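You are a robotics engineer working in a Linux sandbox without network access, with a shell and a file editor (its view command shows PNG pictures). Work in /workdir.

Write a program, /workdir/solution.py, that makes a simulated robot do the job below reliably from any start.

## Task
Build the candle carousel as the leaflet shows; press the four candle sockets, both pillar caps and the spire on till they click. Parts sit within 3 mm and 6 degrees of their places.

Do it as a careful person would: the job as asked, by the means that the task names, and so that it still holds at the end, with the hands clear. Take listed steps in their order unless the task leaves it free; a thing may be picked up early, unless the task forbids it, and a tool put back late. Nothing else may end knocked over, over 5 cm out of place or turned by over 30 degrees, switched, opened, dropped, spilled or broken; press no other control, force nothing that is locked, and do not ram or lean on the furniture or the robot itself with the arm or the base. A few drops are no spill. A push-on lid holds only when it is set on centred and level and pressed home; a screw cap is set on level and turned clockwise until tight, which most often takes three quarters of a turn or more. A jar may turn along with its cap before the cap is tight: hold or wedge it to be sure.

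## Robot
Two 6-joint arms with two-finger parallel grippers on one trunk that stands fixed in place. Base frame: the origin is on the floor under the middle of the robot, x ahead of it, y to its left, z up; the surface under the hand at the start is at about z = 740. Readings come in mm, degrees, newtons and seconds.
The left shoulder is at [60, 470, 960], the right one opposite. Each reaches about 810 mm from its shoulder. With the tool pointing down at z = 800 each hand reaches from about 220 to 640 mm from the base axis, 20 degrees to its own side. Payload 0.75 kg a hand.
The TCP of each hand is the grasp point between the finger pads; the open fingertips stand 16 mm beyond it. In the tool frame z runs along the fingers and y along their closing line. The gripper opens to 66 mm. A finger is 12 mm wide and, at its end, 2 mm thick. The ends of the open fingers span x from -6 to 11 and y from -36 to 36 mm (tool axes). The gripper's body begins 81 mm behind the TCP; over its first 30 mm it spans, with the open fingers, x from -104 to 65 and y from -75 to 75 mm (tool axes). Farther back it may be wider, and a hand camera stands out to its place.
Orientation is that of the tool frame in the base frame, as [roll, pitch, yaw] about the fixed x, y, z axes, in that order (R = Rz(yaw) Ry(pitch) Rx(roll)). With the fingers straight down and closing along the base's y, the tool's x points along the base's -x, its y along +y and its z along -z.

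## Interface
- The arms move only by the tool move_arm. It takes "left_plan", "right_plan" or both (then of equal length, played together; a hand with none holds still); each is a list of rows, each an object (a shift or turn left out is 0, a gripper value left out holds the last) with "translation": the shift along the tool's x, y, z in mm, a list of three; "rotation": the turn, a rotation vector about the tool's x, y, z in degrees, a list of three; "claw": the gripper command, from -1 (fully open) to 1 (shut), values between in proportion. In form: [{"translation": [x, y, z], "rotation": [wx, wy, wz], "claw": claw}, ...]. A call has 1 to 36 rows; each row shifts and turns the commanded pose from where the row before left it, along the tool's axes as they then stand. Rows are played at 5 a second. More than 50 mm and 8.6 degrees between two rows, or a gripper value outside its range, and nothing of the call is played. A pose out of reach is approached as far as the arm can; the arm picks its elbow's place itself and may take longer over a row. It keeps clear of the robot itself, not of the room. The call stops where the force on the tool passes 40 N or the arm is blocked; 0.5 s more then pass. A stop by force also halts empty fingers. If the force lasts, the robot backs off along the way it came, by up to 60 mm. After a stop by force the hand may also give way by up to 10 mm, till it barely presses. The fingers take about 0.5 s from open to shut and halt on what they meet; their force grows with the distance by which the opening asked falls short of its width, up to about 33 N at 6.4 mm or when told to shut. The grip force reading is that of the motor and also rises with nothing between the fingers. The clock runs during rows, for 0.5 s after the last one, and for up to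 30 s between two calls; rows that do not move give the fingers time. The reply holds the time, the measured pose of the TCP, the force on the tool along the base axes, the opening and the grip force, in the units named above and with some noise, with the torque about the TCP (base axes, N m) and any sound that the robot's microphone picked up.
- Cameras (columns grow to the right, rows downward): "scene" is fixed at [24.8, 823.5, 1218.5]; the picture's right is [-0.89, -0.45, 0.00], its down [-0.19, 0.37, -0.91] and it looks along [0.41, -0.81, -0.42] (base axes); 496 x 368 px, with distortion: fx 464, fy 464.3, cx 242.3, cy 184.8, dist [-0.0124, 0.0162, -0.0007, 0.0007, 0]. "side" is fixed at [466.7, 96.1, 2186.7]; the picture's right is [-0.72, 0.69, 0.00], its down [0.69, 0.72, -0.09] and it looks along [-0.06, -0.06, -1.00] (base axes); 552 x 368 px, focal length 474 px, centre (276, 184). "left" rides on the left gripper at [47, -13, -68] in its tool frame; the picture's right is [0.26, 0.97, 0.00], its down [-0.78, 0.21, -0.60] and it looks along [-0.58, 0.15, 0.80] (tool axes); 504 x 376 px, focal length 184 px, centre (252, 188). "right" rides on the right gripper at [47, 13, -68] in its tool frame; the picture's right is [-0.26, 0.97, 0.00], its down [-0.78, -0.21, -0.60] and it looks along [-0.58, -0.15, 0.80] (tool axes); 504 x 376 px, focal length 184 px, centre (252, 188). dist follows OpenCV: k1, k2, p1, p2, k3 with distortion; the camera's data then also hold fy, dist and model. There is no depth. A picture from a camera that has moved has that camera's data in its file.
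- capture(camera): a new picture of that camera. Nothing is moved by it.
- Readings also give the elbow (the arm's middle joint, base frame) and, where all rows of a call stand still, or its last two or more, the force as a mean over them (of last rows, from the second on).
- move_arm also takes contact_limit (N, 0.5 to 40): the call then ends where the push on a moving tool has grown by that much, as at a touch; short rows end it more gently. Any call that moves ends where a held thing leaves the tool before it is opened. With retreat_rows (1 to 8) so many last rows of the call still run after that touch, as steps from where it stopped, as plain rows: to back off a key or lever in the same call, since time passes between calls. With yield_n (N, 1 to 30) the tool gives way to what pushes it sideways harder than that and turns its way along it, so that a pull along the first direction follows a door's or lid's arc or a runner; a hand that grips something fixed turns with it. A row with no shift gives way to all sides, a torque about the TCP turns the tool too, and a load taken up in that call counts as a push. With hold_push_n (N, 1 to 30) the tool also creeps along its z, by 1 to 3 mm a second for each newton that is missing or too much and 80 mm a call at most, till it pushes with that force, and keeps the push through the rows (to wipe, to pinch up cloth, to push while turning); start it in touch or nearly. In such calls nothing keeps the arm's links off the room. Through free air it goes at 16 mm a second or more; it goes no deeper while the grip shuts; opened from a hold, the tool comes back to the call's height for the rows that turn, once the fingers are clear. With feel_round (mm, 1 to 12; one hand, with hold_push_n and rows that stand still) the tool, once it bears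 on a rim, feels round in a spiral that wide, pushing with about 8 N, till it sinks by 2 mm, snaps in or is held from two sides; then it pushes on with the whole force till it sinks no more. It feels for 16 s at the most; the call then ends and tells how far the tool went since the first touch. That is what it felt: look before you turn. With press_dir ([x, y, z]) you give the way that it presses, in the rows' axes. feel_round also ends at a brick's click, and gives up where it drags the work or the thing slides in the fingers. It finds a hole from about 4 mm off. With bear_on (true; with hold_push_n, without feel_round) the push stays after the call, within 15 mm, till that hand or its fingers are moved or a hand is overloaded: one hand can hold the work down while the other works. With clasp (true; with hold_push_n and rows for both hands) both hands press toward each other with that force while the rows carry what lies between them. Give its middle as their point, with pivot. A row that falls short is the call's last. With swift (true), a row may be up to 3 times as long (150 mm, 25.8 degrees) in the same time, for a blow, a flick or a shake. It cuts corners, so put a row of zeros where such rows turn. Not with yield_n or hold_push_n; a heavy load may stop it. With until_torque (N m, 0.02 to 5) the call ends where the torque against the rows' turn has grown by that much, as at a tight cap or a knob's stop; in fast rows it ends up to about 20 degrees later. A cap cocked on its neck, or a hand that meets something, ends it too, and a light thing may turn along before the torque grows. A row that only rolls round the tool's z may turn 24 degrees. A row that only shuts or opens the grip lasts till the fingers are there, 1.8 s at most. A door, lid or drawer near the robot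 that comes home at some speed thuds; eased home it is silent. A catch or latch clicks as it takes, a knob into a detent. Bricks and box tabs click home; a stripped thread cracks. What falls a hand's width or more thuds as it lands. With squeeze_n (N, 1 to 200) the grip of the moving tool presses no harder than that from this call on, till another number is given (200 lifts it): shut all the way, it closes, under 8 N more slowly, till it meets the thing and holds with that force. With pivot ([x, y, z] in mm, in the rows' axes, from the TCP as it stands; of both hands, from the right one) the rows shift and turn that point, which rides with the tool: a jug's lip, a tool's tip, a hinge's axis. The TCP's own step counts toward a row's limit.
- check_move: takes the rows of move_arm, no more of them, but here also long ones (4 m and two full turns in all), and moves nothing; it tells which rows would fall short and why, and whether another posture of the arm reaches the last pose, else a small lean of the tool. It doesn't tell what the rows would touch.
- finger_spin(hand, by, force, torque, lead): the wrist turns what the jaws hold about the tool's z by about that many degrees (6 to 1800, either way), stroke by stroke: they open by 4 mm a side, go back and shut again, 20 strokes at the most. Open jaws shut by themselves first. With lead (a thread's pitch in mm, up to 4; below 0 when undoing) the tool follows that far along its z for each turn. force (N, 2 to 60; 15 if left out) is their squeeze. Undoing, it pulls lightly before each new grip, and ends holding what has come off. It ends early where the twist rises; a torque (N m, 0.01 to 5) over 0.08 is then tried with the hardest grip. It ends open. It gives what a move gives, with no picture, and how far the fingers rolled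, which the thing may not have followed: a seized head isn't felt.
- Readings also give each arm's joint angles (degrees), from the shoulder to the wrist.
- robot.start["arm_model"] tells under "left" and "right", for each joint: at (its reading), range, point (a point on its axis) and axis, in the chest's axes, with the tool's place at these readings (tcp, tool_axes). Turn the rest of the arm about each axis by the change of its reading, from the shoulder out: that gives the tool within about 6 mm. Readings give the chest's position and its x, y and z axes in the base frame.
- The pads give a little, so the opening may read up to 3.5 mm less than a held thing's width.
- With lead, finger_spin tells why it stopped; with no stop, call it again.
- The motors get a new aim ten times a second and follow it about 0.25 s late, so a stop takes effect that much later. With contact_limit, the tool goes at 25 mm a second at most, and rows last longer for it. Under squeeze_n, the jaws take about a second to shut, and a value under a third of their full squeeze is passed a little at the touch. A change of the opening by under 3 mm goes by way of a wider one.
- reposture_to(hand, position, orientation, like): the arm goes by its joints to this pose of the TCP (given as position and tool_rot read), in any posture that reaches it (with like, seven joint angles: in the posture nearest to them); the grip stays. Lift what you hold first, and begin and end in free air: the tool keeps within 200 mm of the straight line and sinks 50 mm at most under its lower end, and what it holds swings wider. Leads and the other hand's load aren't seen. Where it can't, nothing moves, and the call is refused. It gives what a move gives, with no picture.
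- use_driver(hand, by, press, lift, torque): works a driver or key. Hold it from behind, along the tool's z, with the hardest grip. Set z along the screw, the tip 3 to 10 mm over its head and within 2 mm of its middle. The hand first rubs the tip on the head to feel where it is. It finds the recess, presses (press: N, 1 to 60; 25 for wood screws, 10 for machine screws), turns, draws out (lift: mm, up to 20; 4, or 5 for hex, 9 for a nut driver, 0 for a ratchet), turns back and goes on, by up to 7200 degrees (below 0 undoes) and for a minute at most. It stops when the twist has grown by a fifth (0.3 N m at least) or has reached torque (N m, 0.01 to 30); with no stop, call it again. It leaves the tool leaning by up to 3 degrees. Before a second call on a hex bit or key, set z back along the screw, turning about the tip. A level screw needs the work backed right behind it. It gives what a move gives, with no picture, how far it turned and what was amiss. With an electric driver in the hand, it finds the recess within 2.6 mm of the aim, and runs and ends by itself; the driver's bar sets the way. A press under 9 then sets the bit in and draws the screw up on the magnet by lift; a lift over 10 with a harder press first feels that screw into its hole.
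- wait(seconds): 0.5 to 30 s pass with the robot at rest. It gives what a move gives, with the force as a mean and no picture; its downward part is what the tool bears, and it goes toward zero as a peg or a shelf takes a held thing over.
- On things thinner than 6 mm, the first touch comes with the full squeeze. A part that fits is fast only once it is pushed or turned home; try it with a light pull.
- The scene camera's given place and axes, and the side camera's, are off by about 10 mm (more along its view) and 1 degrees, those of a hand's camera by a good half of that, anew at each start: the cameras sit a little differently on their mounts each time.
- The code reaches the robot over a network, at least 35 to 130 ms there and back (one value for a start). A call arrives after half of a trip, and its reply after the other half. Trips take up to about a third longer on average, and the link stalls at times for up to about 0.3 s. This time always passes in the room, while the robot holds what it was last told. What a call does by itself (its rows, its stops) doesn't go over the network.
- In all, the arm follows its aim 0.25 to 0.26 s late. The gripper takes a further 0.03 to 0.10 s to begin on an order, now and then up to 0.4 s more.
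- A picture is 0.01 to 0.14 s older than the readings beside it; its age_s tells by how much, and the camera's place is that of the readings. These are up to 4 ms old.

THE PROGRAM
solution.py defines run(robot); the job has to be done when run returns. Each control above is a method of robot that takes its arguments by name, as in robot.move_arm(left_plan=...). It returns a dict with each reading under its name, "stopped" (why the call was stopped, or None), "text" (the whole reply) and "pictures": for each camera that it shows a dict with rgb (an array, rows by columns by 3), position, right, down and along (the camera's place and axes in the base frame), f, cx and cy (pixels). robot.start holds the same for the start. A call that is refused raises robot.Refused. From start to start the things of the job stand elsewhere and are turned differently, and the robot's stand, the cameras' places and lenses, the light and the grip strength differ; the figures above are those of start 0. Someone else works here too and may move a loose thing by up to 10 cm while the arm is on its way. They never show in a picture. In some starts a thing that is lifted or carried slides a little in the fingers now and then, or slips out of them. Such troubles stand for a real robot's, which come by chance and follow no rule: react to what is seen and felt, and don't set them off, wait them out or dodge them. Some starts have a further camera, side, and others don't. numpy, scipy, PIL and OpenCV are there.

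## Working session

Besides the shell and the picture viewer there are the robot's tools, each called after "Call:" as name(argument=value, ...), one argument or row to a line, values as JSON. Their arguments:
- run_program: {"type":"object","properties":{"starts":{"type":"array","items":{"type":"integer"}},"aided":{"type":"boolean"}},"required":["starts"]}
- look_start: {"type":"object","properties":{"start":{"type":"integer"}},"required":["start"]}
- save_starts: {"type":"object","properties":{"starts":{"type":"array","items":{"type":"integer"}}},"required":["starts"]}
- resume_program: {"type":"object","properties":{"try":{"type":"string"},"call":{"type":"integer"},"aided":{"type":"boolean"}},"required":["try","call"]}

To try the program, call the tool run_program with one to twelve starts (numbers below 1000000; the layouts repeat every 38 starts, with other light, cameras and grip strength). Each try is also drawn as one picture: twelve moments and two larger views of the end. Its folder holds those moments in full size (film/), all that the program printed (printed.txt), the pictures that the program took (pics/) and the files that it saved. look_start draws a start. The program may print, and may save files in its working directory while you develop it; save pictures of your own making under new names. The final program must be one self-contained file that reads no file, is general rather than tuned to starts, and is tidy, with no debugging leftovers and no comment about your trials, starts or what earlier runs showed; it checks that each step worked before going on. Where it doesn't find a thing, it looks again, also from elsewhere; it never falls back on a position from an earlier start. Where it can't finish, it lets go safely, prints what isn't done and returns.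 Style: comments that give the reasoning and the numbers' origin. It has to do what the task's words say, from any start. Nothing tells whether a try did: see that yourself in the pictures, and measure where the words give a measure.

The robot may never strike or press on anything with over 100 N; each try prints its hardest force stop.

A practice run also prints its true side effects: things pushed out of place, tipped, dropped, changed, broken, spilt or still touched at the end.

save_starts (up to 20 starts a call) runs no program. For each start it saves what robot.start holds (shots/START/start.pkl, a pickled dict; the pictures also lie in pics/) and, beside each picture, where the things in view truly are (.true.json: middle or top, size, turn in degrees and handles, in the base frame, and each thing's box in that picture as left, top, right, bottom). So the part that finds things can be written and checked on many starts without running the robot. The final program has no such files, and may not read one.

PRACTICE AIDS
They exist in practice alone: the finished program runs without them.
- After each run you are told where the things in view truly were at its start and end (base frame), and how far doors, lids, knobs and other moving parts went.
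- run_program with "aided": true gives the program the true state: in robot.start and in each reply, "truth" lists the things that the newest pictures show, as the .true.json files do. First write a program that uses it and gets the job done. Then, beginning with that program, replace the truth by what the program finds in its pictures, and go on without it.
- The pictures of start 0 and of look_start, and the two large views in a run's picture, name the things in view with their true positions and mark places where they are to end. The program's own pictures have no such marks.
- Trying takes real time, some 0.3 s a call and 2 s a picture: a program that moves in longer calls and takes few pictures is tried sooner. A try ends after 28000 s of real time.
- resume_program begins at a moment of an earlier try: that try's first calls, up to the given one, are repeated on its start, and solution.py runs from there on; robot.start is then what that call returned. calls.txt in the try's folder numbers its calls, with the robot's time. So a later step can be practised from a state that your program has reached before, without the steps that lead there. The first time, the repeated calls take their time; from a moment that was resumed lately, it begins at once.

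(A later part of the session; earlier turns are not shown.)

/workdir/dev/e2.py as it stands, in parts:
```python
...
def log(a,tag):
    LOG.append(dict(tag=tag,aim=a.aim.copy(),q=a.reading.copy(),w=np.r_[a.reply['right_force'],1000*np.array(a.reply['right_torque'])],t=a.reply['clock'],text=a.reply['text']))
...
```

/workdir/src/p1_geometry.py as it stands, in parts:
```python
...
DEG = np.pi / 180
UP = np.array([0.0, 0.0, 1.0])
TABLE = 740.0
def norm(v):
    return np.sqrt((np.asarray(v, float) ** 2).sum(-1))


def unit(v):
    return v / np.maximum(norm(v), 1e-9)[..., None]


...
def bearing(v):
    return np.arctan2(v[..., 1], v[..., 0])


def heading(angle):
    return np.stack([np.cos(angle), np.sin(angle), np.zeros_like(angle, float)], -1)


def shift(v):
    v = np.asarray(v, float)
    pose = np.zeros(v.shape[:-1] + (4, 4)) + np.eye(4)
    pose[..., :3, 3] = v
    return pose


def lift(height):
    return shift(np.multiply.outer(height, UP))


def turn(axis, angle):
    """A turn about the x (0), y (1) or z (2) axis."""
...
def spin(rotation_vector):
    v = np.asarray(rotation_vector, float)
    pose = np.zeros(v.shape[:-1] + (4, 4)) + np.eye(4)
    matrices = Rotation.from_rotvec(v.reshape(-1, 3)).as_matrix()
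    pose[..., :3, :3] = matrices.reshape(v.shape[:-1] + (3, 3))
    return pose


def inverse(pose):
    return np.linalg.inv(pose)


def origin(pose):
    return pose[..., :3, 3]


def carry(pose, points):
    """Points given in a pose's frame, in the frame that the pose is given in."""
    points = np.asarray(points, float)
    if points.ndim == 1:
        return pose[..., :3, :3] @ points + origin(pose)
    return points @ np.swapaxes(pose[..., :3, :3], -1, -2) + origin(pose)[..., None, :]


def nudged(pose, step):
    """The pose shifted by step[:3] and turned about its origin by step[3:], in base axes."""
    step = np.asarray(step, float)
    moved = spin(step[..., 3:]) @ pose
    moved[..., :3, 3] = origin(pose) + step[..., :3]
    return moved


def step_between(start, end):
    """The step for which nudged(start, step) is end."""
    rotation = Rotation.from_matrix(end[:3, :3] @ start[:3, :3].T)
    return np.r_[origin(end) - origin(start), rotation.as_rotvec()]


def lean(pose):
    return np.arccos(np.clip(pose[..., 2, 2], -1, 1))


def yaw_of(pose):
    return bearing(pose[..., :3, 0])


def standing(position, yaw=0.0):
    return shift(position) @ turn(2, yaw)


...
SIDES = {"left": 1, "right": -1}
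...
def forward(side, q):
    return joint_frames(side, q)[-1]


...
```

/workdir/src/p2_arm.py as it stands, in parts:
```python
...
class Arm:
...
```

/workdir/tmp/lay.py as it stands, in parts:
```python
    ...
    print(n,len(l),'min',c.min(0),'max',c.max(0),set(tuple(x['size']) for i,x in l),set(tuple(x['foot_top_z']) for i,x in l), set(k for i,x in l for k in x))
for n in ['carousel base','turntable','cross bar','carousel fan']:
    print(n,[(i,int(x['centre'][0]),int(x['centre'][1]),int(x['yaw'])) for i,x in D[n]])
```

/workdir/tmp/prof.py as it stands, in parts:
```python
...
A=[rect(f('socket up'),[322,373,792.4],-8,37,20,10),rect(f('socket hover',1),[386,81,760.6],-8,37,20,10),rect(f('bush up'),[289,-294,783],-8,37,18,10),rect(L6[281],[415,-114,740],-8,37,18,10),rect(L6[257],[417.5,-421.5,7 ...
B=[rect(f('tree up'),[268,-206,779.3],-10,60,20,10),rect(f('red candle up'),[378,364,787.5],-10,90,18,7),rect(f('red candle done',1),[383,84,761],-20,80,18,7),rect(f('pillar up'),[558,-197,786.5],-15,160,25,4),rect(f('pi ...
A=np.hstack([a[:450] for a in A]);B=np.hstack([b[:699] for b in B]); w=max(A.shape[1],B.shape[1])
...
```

View /workdir/tmp/a.png

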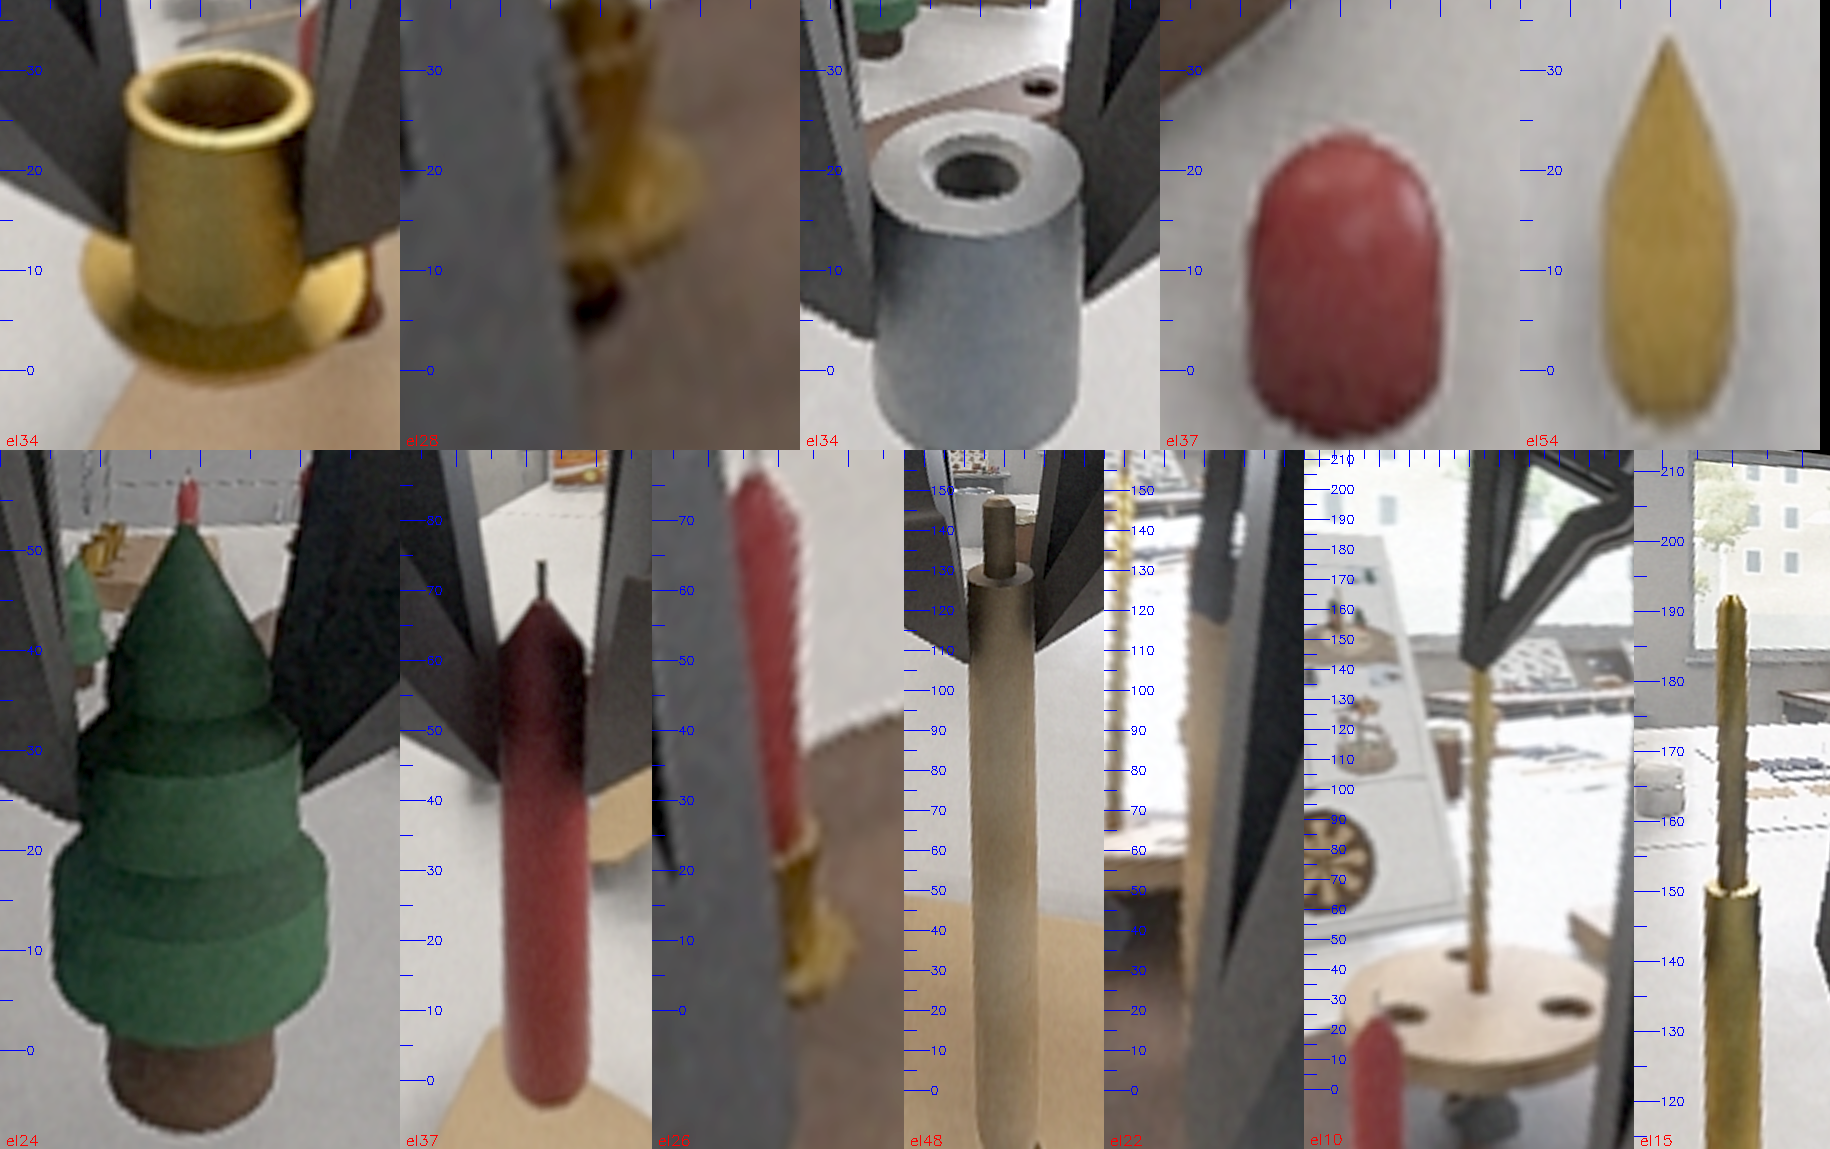

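```bash
cd /workdir && cat > src/p3_shapes.py <<'E'
# ---------------------------------------------------------------------------
# Shapes of the parts and of the hand, measured from close pictures. A shape's
# origin is the middle of its underside. A solid is a convex body given by planes
# (normal, offset), padded to one length so that many can be tested at once.
# ---------------------------------------------------------------------------
PLANES = 18


def solid(corners):
    planes = np.unique(ConvexHull(corners).equations.round(5), axis=0)
    return np.resize(planes, (PLANES, 4))


def box_corners(xs, ys, zs):
    return np.array(list(itertools.product(xs, ys, zs)), float)


def ring(radius, z, count):
    return radius * heading(np.arange(count) * 2 * np.pi / count) + z * UP


def distance_to(solids, points):
    """From each point to the nearest solid; negative inside, and too small off a corner."""
    heights = points.astype(np.float32) @ solids[..., :3].reshape(-1, 3).T.astype(np.float32)
    heights += solids[..., 3].ravel()
    return heights.reshape(points.shape[:-1] + solids.shape[:2]).max(-1).min(-1)


class Shape:
    """A turned profile of (radius, z) and flat plates, with round holes (x, y, z, radius) on top.

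    A plate is (pose, outline, thickness), its outline running anticlockwise.
    """

    def __init__(self, name, colours, profile=(), plates=(), holes=(), symmetry=None):
        self.name, self.colours, self.symmetry = name, colours, symmetry
        self.profile = np.array(profile, float).reshape(-1, 2)
        self.holes = np.array(holes, float).reshape(-1, 4)
        slopes = np.diff(self.profile, axis=0)
        self.normals = unit(np.c_[slopes[:, 1], -slopes[:, 0]])
        solids, broad, balls, skin, ridges = [], [], [np.zeros((0, 4))], [], []
        for (r0, z0), (r1, z1) in zip(self.profile, self.profile[1:]):
            if z1 > z0:
                solids.append(solid(np.r_[ring(max(r0, 0.1), z0, 16), ring(max(r1, 0.1), z1, 16)]))
                broad.append(max(r0, r1) > 20)
                levels = np.linspace([r0, z0], [r1, z1], int((z1 - z0) / 7) + 2)
                skin += [ring(r, z, int(r / 1.5) + 3) for r, z in levels]
                if not broad[-1]:
                    balls.append(np.c_[0 * levels, levels[:, ::-1]])
        for pose, outline, thickness in plates:
            low = carry(pose, np.c_[outline, np.zeros(len(outline))])
            top = pose[:3, 2]
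            high = low + thickness * top
            solids.append(solid(np.r_[low, high]))
            broad.append(True)
            walls = unit(np.cross(np.roll(low, -1, 0) - low, top))
            for rim, face in ((high, top), (low, -top)):
                for a, b, wall in zip(rim, np.roll(rim, -1, 0), walls):
                    ridges.append((a, b, face, wall, [thickness] * 3))
                    skin.append(np.linspace(a, b, int(norm(b - a) / 12) + 2)[:-1])
        self.solids = np.array(solids)
        self.broad = self.solids[broad]     # tested against the hand's corners
        self.balls = np.concatenate(balls)  # (x, y, z, radius), tested against the hand's faces
        self.skin = np.unique(np.concatenate(skin).round(1), axis=0)
        self.ridges = np.array(ridges).reshape(-1, 5, 3)
        self.height = self.skin[:, 2].max()
        self.radius = norm(self.skin[:, :2]).max()
        self.middle = self.height / 2 * UP
        self.size = norm(self.skin - self.middle).max()

    def edges(self, eye, spacing):
        """Samples of the edges that face an eye, all in the shape's frame.

        Each row is: point, tangent, a direction into the material, and a weight, which is
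        lower for a crease than for a contour because light may shade both its sides alike.
        """
        rows = []

        def add(points, tangents, first, second, crease):
            first, second = first + 0 * points, second + 0 * points
            facing = 1 * (((eye - points) * first).sum(1) > 0) + (((eye - points) * second).sum(1) > 0)
            weights = np.array([0, 1, crease])[facing]
            rows.append(np.c_[points, tangents + 0 * points, -first - second, weights][weights > 0])

        def spokes_for(radius):
            return ring(1, 0, int(2 * np.pi * radius / spacing) + 6)

        for (r, z), below, above in zip(self.profile[1:], self.normals, self.normals[1:]):
            if below[0] * above[1] > below[1] * above[0]:
                out = spokes_for(r)
                add(r * out + z * UP, np.cross(UP, out), below[0] * out + below[1] * UP,
                    above[0] * out + above[1] * UP, 0.5 * (below @ above < 0.4))
        for (r0, z0), (r1, z1), (nr, nz) in zip(self.profile, self.profile[1:], self.normals):
            if nr > 0.2 and abs(r0 - nz * (eye[2] - z0) / nr) < norm(eye[:2]):
                half = np.arccos((r0 - nz * (eye[2] - z0) / nr) / norm(eye[:2]))
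                count = int((z1 - z0) / spacing + 0.5)
                for out in heading(bearing(eye) + np.array([half, -half])):
                    a, along = r0 * out + z0 * UP, (r1 - r0) * out + (z1 - z0) * UP
                    points = a + np.outer(np.arange(count) + 0.5, along) / max(count, 1)
                    rows.append(np.c_[points, np.tile(np.r_[unit(along), -nr * out - nz * UP, 1], (count, 1))])
        for a, b, face, wall, thickness in self.ridges:
            points = np.linspace(a, b, int(norm(b - a) / spacing) + 2)[1:-1]
            add(points, unit(b - a), face, wall, 0.5 * (thickness[0] > 5))
        for hole in self.holes[self.holes[:, 2] < eye[2]]:
            out = spokes_for(1.5 * hole[3])
            rows.append(np.c_[hole[:3] + hole[3] * out, np.cross(UP, out), out, np.ones(len(out))])
        return np.concatenate(rows)


def board(length, width, thickness, corner):
    x, y = length / 2, width / 2
    half = [(x - corner, -y), (x, corner - y), (x, y - corner), (x - corner, y)]
    return np.eye(4), np.r_[half, -np.array(half)], thickness


def fan_blades():
    half = np.array([(11, 3.5), (70, 15.5), (79.5, 7)])
    outline = np.r_[half * [1, -1], half[::-1]]
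    return [(turn(2, k * 45 * DEG) @ lift(11.0) @ turn(0, 35 * DEG) @ lift(-0.8), outline, 1.6) for k in range(8)]


SOCKET_HOLES = carry(turn(2, 45 * DEG), ring(81, 18, 4))
PILLAR_HOLES = ring(72.4, 18, 2)
TREE_HOLES = ring(30, 30, 3)

BASE = Shape("base", ["dark"], [(0, 0), (100, 0), (100, 16.5), (98.5, 18), (0, 18)], symmetry=np.pi,
             holes=[(*p, 6.7) for p in SOCKET_HOLES] + [(*p, 9.7) for p in PILLAR_HOLES] + [(0, 0, 18, 11.8)])
SOCKET = Shape("candle socket", ["brass"],
               [(0, 0), (5, 0), (5, 8), (14, 8), (14, 9.5), (9, 11), (9, 26), (0, 26)], holes=[(0, 0, 26, 7.6)])
CANDLE = Shape("candle", ["red"], [(0, 0), (5.5, 0), (6.5, 1), (6.5, 60), (0.7, 68), (0.6, 73), (0, 73)])
BUSH = Shape("bush", ["white"], [(0, 0), (9.2, 0), (10, 0.8), (10, 20), (0, 20)], holes=[(0, 0, 18.5, 4.3)])
TREE = Shape("tree", ["green"], [(0, 0), (8, 0), (8, 8), (13, 8), (13, 16), (10.5, 22), (10.5, 31),
                                 (8, 35), (8, 39), (0, 52)])
PILLAR = Shape("pillar", ["wood"], [(0, 0), (7, 0), (8, 1), (8, 128), (4, 128), (4, 146.5), (2.5, 148), (0, 148)])
TURNTABLE = Shape("turntable", ["wood", "brass"],
                  [(0, 0), (4, 0), (4, 22), (46, 22), (46, 30), (4, 30), (4, 150), (2.2, 150), (2.2, 189),
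                   (1, 191), (0, 191)], holes=[(*p, 9.5) for p in TREE_HOLES], symmetry=2 * np.pi / 3)
BAR = Shape("cross bar", ["dark"], plates=[board(170, 22, 10, 2.5)], symmetry=np.pi,
            holes=[(-72.4, 0, 10, 5.5), (0, 0, 10, 6), (72.4, 0, 10, 5.5)])
CAP = Shape("pillar cap", ["red"], [(0, 0), (9.5, 0), (9.5, 13), (7.8, 17.5), (4.3, 20.5), (0, 21.5)])
FAN = Shape("fan", ["wood", "dark"], [(0, 0), (11, 0), (11, 32), (0, 32)], fan_blades(),
            holes=[(0, 0, 32, 2.6)], symmetry=np.pi / 4)
SPIRE = Shape("spire", ["brass"], [(0, 0), (6.5, 0), (6.5, 15), (0, 33)])
CANDLE_RACK = Shape("candle rack", ["wood"], plates=[board(216, 104, 18, 2.5)], symmetry=2 * np.pi)
PILLAR_RACK = Shape("pillar rack", ["wood"], plates=[board(240, 100, 18, 2.5)], symmetry=2 * np.pi)

# What stands in each rack at the start, and where.
STOCK = {
    CANDLE_RACK: [(shape, shift([x, y, z])) for x in (-84, -28, 28, 84)
                  for shape, y, z in ((CANDLE, 28, 4), (SOCKET, -28, 10))],
    PILLAR_RACK: [(PILLAR, shift([-85, 0, 4])), (PILLAR, shift([-30, 0, 4])), (TURNTABLE, shift([60, 0, 9]))],
}


def hand_corners(side, opening):
    """The hand as convex pieces in the tool's frame; the two fingers come first."""
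    pieces = []
    for sign in (1, -1):
        pieces.append(np.concatenate([
            box_corners(xs, sign * (opening / 2 + np.array(ys)), [z])
            for z, xs, ys in ((16, (-1, 7), (0, 2)), (-20, (-14, 17), (1, 16)), (-50, (-28, 28), (2, 25)),
                              (-78, (-28, 28), (3, 25)))]))
    pieces.append(box_corners((-25, 25), (-75, 75), (-103, -75)))                # the fingers' rail
    pieces.append(box_corners((-110, 25), (-25, 25), (-140, -95)))               # the motor's box
    pieces.append(np.r_[ring(40, -235, 8), ring(40, -103, 8)])                   # the wrist
    pieces.append(box_corners((25, 68), -SIDES[side] * np.array([0, 30]), (-100, -71)))  # the camera
    return pieces


@functools.lru_cache(maxsize=None)
def hand_shape(side, opening):
    """The hand's solids, and points along their edges, for an opening in whole mm."""
    pieces = hand_corners(side, opening)
    between = [np.linspace(piece[:-4], piece[4:], 3)[1] for piece in pieces[:2]]
    return np.array([solid(piece) for piece in pieces]), np.concatenate(pieces + between)


class Thing:
    """A shape at a pose. support is the rack or part that it stands in, if any."""

    def __init__(self, shape, pose, support=None):
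        self.shape, self.pose, self.support = shape, pose, support
        self.built = False

    @property
    def middle(self):
        return carry(self.pose, self.shape.middle)

    @property
    def solids(self):
        return self.shape.solids @ inverse(self.pose)


E
cat > src/p0_head.py <<'E'
"""Builds the candle carousel."""
import functools
import itertools

import cv2
import numpy as np
from scipy.spatial import ConvexHull
from scipy.spatial.transform import Rotation

E
cat > src/p4_vision.py <<'E'
# ---------------------------------------------------------------------------
# Vision. Only the hand cameras are used. A thing is found by scoring guesses of
# its pose, and measured by fitting its edges to those of the pictures.
# ---------------------------------------------------------------------------
def camera_mount(side, errors):
    """A hand camera's pose in the tool's frame: as specified, then off by errors[6:]."""
    s = SIDES[side]
    axes = [[0.25608 * s, -0.77573, -0.57678], [0.96666, 0.20552 * s, 0.15276 * s], [0, -0.59667, 0.80249]]
    return nudged(shift([47.6, -12.65 * s, -67.85]) @ spin(Rotation.from_matrix(axes).as_rotvec()), errors[6:])


def camera_pose(side, reading, errors):
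    return forward(side, reading + errors[:6]) @ camera_mount(side, errors)


def sample(image, pixels):
    """An image's values at pixel positions of any array shape; zero outside of it."""
    flat = pixels.reshape(-1, 2).astype(np.float32)
    padded = np.resize(flat, (len(flat) // 1024 + 1, 1024, 2))
    values = cv2.remap(image, padded, None, cv2.INTER_LINEAR)
    return values.reshape((-1,) + image.shape[2:])[:len(flat)].reshape(pixels.shape[:-1] + image.shape[2:])


def hidden(eye, points, solids, grow=0.0):
    """Which points lie in or behind one of the solids, each grown by so many mm."""
    if len(solids) == 0:
        return np.zeros(len(points), bool)
    start = (solids[..., :3] @ eye + solids[..., 3] - grow).T.astype(np.float32)
    rate = (np.swapaxes(solids[..., :3], 0, 1) @ (points - eye).T).astype(np.float32) + 1e-9
    crossing = -start[..., None] / rate
    enter = np.where(rate < 0, crossing, 0).max(0, initial=0)
    leave = np.where(rate > 0, crossing, 1).min(0, initial=1)
    return (enter < leave).any(0)


def in_the_way(things, eye, middle, size):
    """The solids of those things that may hide something of a ball from an eye."""
    solids = [np.zeros((0, PLANES, 4))]
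    for thing in things:
        along = np.clip((thing.middle - eye) @ (middle - eye) / norm(middle - eye) ** 2, 0, 1)
        if norm(eye + along * (middle - eye) - thing.middle) < thing.shape.size + size:
            solids.append(thing.solids)
    return np.concatenate(solids)


def ramp(value, zero, one):
    return np.clip((value - zero) / (one - zero), 0, 1)


class View:
    """One picture of a hand camera, with where both arms stood for it."""

    def __init__(self, arm, picture, arms):
        self.arm, self.reading = arm, arm.reading.copy()
        self.hands = [(other, other.reading.copy(), int(round(other.opening))) for other in arms]
        self.rgb = np.asarray(picture["rgb"], np.float32)
        self.focal = picture["f"]
        self.centre = np.array([picture["cx"], picture["cy"]]) - 0.5
        self.smooth = cv2.GaussianBlur(self.rgb, (0, 0), 0.7)
        self.light = cv2.GaussianBlur((self.rgb + 10) ** EDGE_GAMMA, (0, 0), 0.6)
        self.recalibrate()

    def recalibrate(self):
        self.pose = camera_pose(self.arm.side, self.reading, self.arm.errors)
        solids = []
        for arm, reading, opening in self.hands:
            pieces = hand_shape(arm.side, opening)[0] @ inverse(forward(arm.side, reading + arm.errors[:6]))
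            solids.append(pieces[:2] if arm is self.arm else pieces)
        self.fingers = np.concatenate(solids)

    def project(self, points):
        local = (points - origin(self.pose)) @ self.pose[:3, :3]
        return local[..., :2] / np.maximum(local[..., 2:], 1e-3) * self.focal + self.centre

    def shows(self, points, margin=1.5):
        """Which points are in the picture and not behind a hand."""
        inside = (abs(self.project(points) - self.centre) < self.centre - 5).all(-1)
        inside[inside] = ~hidden(origin(self.pose), points[inside], self.fingers, margin)
        return inside

    @functools.cached_property
    def grain(self):
        """Per pixel the doubled angle of the colour gradient, as a vector of length 0 to 1."""
        logs = cv2.GaussianBlur(np.log(self.rgb + 25), (0, 0), 1.0)
        dx, dy = (cv2.Sobel(logs, -1, *order, scale=1 / 8) for order in ((1, 0), (0, 1)))
        xx, yy, xy = (dx * dx).mean(2), (dy * dy).mean(2), (dx * dy).mean(2)
        strongest = cv2.dilate(xx + yy, np.ones((3, 3)))
        return np.dstack([xx - yy, 2 * xy]) / (0.5 * (xx + yy + strongest) + 0.015 ** 2)[..., None]

    @functools.cached_property
    def colours(self):
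        """Per material, how well each pixel's colour fits, with the table top as the white."""
        table = box_corners(np.arange(300, 900, 15), np.arange(-600, 601, 15), [TABLE])
        logs = np.log(self.smooth + 4)
        seen = np.r_[sample(logs, self.project(table[self.shows(table)])), np.full((20, 3), 5.2)]
        whiteness = seen.mean(1) - 3 * np.ptp(seen, axis=1)
        logs = logs - np.median(seen[whiteness >= np.percentile(whiteness, 60)], axis=0).astype(np.float32)
        self.logs = logs
        redness, yellowness = logs[..., 0] - logs[..., 1], logs[..., 1] - logs[..., 2]
        lightness = logs[..., :2].mean(2)
        warm = ramp(redness, 0.04, 0.12) * ramp(redness, 0.75, 0.55)
        return {
            "red": ramp(redness - yellowness.clip(0), 0.35, 0.65),
            "green": ramp(redness, -0.12, -0.3),
            "brass": ramp(yellowness - 0.5 * redness, 0.3, 0.55) * ramp(redness, -0.05, 0.05),
            "wood": warm * ramp(yellowness, 0.12, 0.25) * ramp(yellowness, 0.9, 0.65) * ramp(lightness, -0.9, -0.55),
            "dark": warm * ramp(yellowness, 0.7, 0.5) * ramp(lightness, -0.35, -0.6),
            "white": ramp(np.hypot(redness, yellowness), 0.25, 0.12),
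        }

    def colour_of(self, shape):
        return np.maximum.reduce([self.colours[name] for name in shape.colours])

    def outline(self, thing, others=(), pixels=2.5):
        """A thing's edge samples that this view shows: points, normals in the picture, weights."""
        eye, shape = origin(self.pose), thing.shape
        spacing = max(pixels * norm(thing.middle - eye) / self.focal, pixels * shape.size / 60)
        rows = shape.edges(carry(inverse(thing.pose), eye), spacing)
        rows = rows[self.shows(carry(thing.pose, rows[:, :3]))]
        points = carry(thing.pose, rows[:, :3])
        blockers = in_the_way([other for other in others if other is not thing], eye, thing.middle, shape.size)
        free = ~(hidden(eye, points, thing.solids, -0.25) | hidden(eye, points, blockers, 0.3))
        points, rows = points[free], rows[free]
        places = self.project(points)
        along, inward = (self.project(points + 0.1 * rows[:, k:k + 3] @ thing.pose[:3, :3].T) - places for k in (3, 6))
        normals = unit(along[:, ::-1] * [1, -1])
        normals[(normals * inward).sum(1) > 0] *= -1
        return points, normals, rows[:, 9]

    def nearest_edges(self, places, normals, reach):
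        """Along each normal, the offset (pixels) and the clarity (0 to 1) of the likeliest edge."""
        offsets = np.arange(-reach - 1, reach + 1.01, 0.5)
        line = places[:, None] + offsets[:, None] * normals[:, None]
        aside = 0.8 * normals[:, None, ::-1] * [1, -1]
        values = sum(sample(self.light, np.clip(line + k * aside, 0, 2 * self.centre)) for k in (-1, 0, 1))
        slope = norm(values[:, 2:] - values[:, :-2])
        before, here, after = slope[:, :-2], slope[:, 1:-1], slope[:, 2:]
        contrast = here / norm(values[:, 2:-2]) / EDGE_GAMMA
        clarity = contrast ** 2 / (contrast ** 2 + 0.045 ** 2) * ((here > before) & (here >= after))
        merit = clarity * np.sqrt(here / (here.max(1, keepdims=True) + 1e-6)) * np.exp(-(offsets[2:-2] / reach) ** 2)
        best = np.arange(len(places)), merit.argmax(1)
        between = (after - before)[best] / np.maximum(2 * (2 * here - before - after)[best], 1e-6)
        return offsets[2:-2][best[1]] + 0.5 * np.clip(between, -1, 1), clarity[best]


EDGE_GAMMA = 1.0


def scorer(thing, views, others=()):
    """A function that rates poses near the thing's present one, from about 0 up to 1.

    An edge sample counts where the picture has an edge of its direction with the thing's
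    colour on the inner side. The added count keeps a few lucky samples from rating high.
    """
    prepared, total = [], 8.0
    for view in views:
        points, normals, weights = view.outline(thing, others, 3.5)
        doubled = np.c_[normals[:, 0] ** 2 - normals[:, 1] ** 2, 2 * normals[:, 0] * normals[:, 1]]
        prepared.append((view, carry(inverse(thing.pose), points), normals, doubled * weights[:, None],
                         view.colour_of(thing.shape)))
        total += weights.sum()

    def rate(poses):
        score = np.zeros(len(poses))
        for view, points, normals, doubled, colour in prepared:
            if len(points):
                places = view.project(carry(poses, points))
                agreement = (sample(view.grain, places) * doubled).sum(-1)
                score += (agreement * (0.3 + 0.7 * sample(colour, places - 1.8 * normals))).sum(-1)
        return score / total
    return rate


def search(thing, views, others, spread, pivot=0 * UP, count=500):
    """Moves a thing to its best rated pose within spread (three shifts, three turns about pivot)."""
    rate, start = scorer(thing, views, others), thing.pose @ shift(pivot)
    random = np.random.default_rng(0)
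    guesses = np.r_[np.zeros((1, 6)), random.uniform(-1, 1, (count, 6))]
    for scatter in (0.25, 0.12, 0.06, 0.03, 0):
        poses = nudged(start, guesses * spread) @ shift(-pivot)
        scores = rate(poses)
        order = np.argsort(0.02 * norm(guesses * (np.array(spread) > 0)) ** 2 - scores)
        guesses = np.repeat(guesses[order[:6]], 25, 0)
        guesses[1:] += random.normal(0, scatter, guesses[1:].shape)
    thing.pose = poses[order[0]]
    return scores[order[0]]


def fit(doubts, views, others=(), reaches=(3, 2, 1.5), view_doubt=(0.4, 0.12)):
    """Fits things to the edges of the views and returns how much of each was confirmed (0 to 1).

    doubts maps a thing to (expected pose, pivot, six standard deviations about that pivot).
    Each view may be off by view_doubt (mm, degrees), so what two things are to each other
    comes out better than where they are. The views keep their corrected poses.
    """
    things = list(doubts)
    expected = [pose @ shift(pivot) for pose, pivot, _ in doubts.values()] + [view.pose for view in views]
    deviations = np.concatenate([np.maximum(d, 1e-5) for _, _, d in doubts.values()]
                                + [np.repeat([view_doubt[0], view_doubt[1] * DEG], 3)] * len(views))
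    for reach in reaches:
        matches = []
        for (i, thing), (k, view) in itertools.product(enumerate(things), enumerate(views, len(things))):
            points, normals, weights = view.outline(thing, others)
            if len(points):
                places = view.project(points)
                offsets, clarity = view.nearest_edges(places, normals, reach)
                matches.append((i, k, thing, view, carry(inverse(thing.pose), points), normals,
                                places + offsets[:, None] * normals, weights, clarity))
        for _ in range(4):
            frames = [thing.pose @ shift(doubts[thing][1]) for thing in things] + [view.pose for view in views]
            matrix = np.diag(deviations ** -2.0)
            pull = matrix @ np.concatenate([step_between(a, b) for a, b in zip(frames, expected)])
            confirmed, shown = np.zeros(len(things)), np.full(len(things), 4.0)
            for i, k, thing, view, local, normals, edges, weights, clarity in matches:
                points = carry(thing.pose, local)
                places = view.project(points)
                misses = ((edges - places) * normals).sum(1)
                slopes = ((view.project(points + 0.01 * np.eye(3)[:, None]) - places) * normals).sum(2).T / 0.01
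                rows = np.zeros((len(points), len(frames), 6))
                for index, sign in ((i, 1), (k, -1)):
                    rows[:, index] = sign * np.c_[slopes, np.cross(points - origin(frames[index]), slopes)]
                rows = rows.reshape(len(points), -1)
                trust = weights * clarity / (1 + (misses / (0.45 * reach)) ** 2) ** 2 / 0.6 ** 2
                matrix += rows.T @ (rows * trust[:, None])
                pull += rows.T @ (trust * misses)
                confirmed[i] += weights @ ((abs(misses) < 0.9) * ramp(clarity, 0.1, 0.4))
                shown[i] += weights.sum()
            steps = np.linalg.solve(matrix, pull).reshape(-1, 6)
            for thing, frame, step in zip(things, frames, steps):
                thing.pose = nudged(frame, step) @ shift(-doubts[thing][1])
            for view, step in zip(views, steps[len(things):]):
                view.pose = nudged(view.pose, step)
    return confirmed / shown, matrix


E
cat > dev/lab.py <<'E'
"""offline helpers: from lab import *"""
import os; os.environ['OMP_NUM_THREADS']='1'; os.environ['OPENBLAS_NUM_THREADS']='1'
import glob,pickle,sys,time
for _f in sorted(glob.glob('/workdir/src/p*.py')): exec(compile(open(_f).read(),_f,'exec'))
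np.set_printoptions(precision=2,suppress=True,linewidth=200)
def TRACE(*a): print(*[('%.2f'%x if isinstance(x,float) else x) for x in a])
class FA:
    def __init__(s,side,errors=None): s.side=side; s.errors=np.zeros(12) if errors is None else errors; s.reading=np.array([0,0,90,0,90,0.])*DEG; s.opening=66; s.held=None; s.grip=None
    q=Arm.q; pose=Arm.pose; mirrored=Arm.mirrored
    heard=''
    def read(s,r): Arm.read(s,r)
def arms0():
    return {'left':FA('left',np.r_[np.array([-0.551,0.133,0.039,0.532,-1.469,0.675])*DEG,-4.4,1.15,1.0,0,0,0]),
            'right':FA('right',np.r_[np.array([0.122,-0.026,0.591,-0.53,-0.914,1.23])*DEG,-.87,2.64,.73,np.array([-.52,-.36,.06])*DEG])}
def view_of(e,arms):
    for s,a in arms.items():
        if 'reading' in e: a.reading=e['reading'][s]; a.opening=e['w'][s]
        elif 'q' in e: a.reading=e['q'][s]-arms0()[s].errors[:6]; a.opening=e['w'][s]
        else: a.read(e['last'])
    return View(arms[e['h']],e['pics'][e['h']],list(arms.values()))
def draw(view,things,others=None,size=480,around=None,half=None,text=''):
    P=[view.outline(t,others if others is not None else things) for t in things]
    U=[view.project(p[0]) for p in P]
    if around is None:
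        u=U[0] if len(U[0]) else np.array([[0,0],[504,376]]); c=(u.min(0)+u.max(0))/2; h=half or np.ptp(u,axis=0).max()/2*1.15+6
    else: c=view.project(np.array(around,float)) if len(around)==3 else np.array(around,float); h=half
    s=size/(2*h); A=np.array([[-s,0,size/2+s*c[0]],[0,-s,size/2+s*c[1]]])
    im=cv2.warpAffine((255*(view.rgb[...,::-1]/255)**.75).astype(np.uint8),A,(size,size),flags=cv2.INTER_CUBIC)
    for k,u in enumerate(U):
        for x in u@A[:,:2].T+A[:,2]: cv2.circle(im,(int(x[0]*4),int(x[1]*4)),4,[(255,255,0),(255,0,255),(0,255,0),(255,80,0)][k%4],-1,cv2.LINE_AA,2)
    cv2.putText(im,text,(4,14),0,.45,(0,0,255)); return im
def sheet(ims,cols,out='/workdir/tmp/a.png'):
    ims=list(ims)
    while len(ims)%cols: ims.append(ims[0]*0)
    cv2.imwrite(out,np.vstack([np.hstack(ims[k:k+cols]) for k in range(0,len(ims),cols)]))
E
cat > tmp/ov.py <<'E'
import sys; sys.path.insert(0,'dev')
from lab import *
L=pickle.load(open('runs/010_start0/log.pkl','rb')); L6=pickle.load(open('runs/006_start0/log.pkl','rb')); A=arms0()
def f(tag,k=0): return [e for e in L if e['tag']==tag][k]
C=[(SOCKET,[322,373,792.4],0,[f('socket up')]),(SOCKET,[321,373,750],0,[L6[230],f('socket pre'),L6[228],L6[236]]),(BUSH,[289,-295,740],0,[f('bush pre'),L6[249],L6[251]]),
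(CAP,[415,-114,740],0,[L6[281],L6[277],L6[279]]),(SPIRE,[417.5,-421.5,740],0,[L6[257],L6[255]]),(TREE,[265,-202,740],0,[f('tree pre'),L6[269],L6[271],L6[273]]),
(CANDLE,[378,364,787.5],0,[f('red candle up')]),(PILLAR,[370,27,761],0,[f('pillar hover')]),(TURNTABLE,[548,-288,749],-98-30,[L6[287],L6[285],L6[289],f('turntable pre')]),
(BAR,[378,-256,740],-62,[L6[263],L6[261],L6[265]]),(FAN,[538,360,740],-136,[L6[244],L6[240],L6[242]]),(CANDLE_RACK,[333,285,740],-100.5,[L6[230],L6[228],L6[11]]),(PILLAR_RACK,[556,-229,740],-98,[L6[289],L6[287],L6[293],L6[295]]),(BASE,[442,23,740],178,[L6[5],L6[11],L6[17]])]
if __name__=='__main__':
  ims=[]
  for sh,p,y,E in C:
    V=[view_of(e,A) for e in E]; t=Thing(sh,standing(p,y*DEG)); t0=time.time()
    s=search(t,V,[],[2,2,1,0,0,{TURNTABLE:1.1,FAN:.4}.get(sh,0)]); t1=time.time()
    q,M=fit({t:(t.pose,0*UP,[2,2,.5,.01,.01,.05])},V)
    print(sh.name,'%.2f'%s,q,origin(t.pose)-p,'%.1f %.1f'%(lean(t.pose)/DEG,yaw_of(t.pose)/DEG),'%.2f %.2f'%(t1-t0,time.time()-t1))
    ims.append(draw(V[0],[t],size=380,text=sh.name))
  sheet(ims,5)
  print([len(np.unique(ConvexHull(c).equations.round(5),axis=0)) for c in hand_corners('left',20)])
E
python3 tmp/ov.py
```

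```text
candle socket 0.42 [0.63] [ 3.22 -1.12  0.18] 0.6 -0.0 0.04 0.01
candle socket 0.56 [0.87] [ 3.15 -1.5   0.65] 0.1 -4.3 0.13 0.03
bush 0.45 [0.74] [0.03 0.72 0.88] 0.3 0.5 0.08 0.02
pillar cap 0.78 [0.98] [1.09 0.5  0.81] 0.1 0.0 0.08 0.02
spire 0.46 [0.89] [ 0.93 -0.03 -0.13] 0.5 0.0 0.05 0.01
tree 0.48 [0.74] [-0.51  0.49  1.79] 0.5 1.5 0.11 0.03
candle 0.42 [0.91] [ 3.83 -2.03 -0.06] 0.6 0.0 0.03 0.01
pillar 0.45 [0.93] [-1.65 -0.7   0.17] 0.9 0.0 0.03 0.01
turntable 0.38 [0.55] [ 0.92 -0.07 -0.17] 0.2 -138.3 0.14 0.04
cross bar 0.68 [0.94] [-0.37  0.68  0.78] 0.7 -61.5 0.09 0.02
fan 0.51 [0.68] [ 2.94 -2.15  0.89] 0.4 -136.7 0.13 0.07
candle rack 0.35 [0.69] [0.96 1.65 0.1 ] 0.2 -100.7 0.08 0.02
pillar rack 0.41 [0.74] [ 0.22 -2.45  0.67] 0.5 -97.6 0.12 0.03
base 0.62 [0.78] [ 0.9  -2.06 -0.19] 0.9 177.8 0.11 0.03
[16, 16, 6, 6, 10, 6]
```

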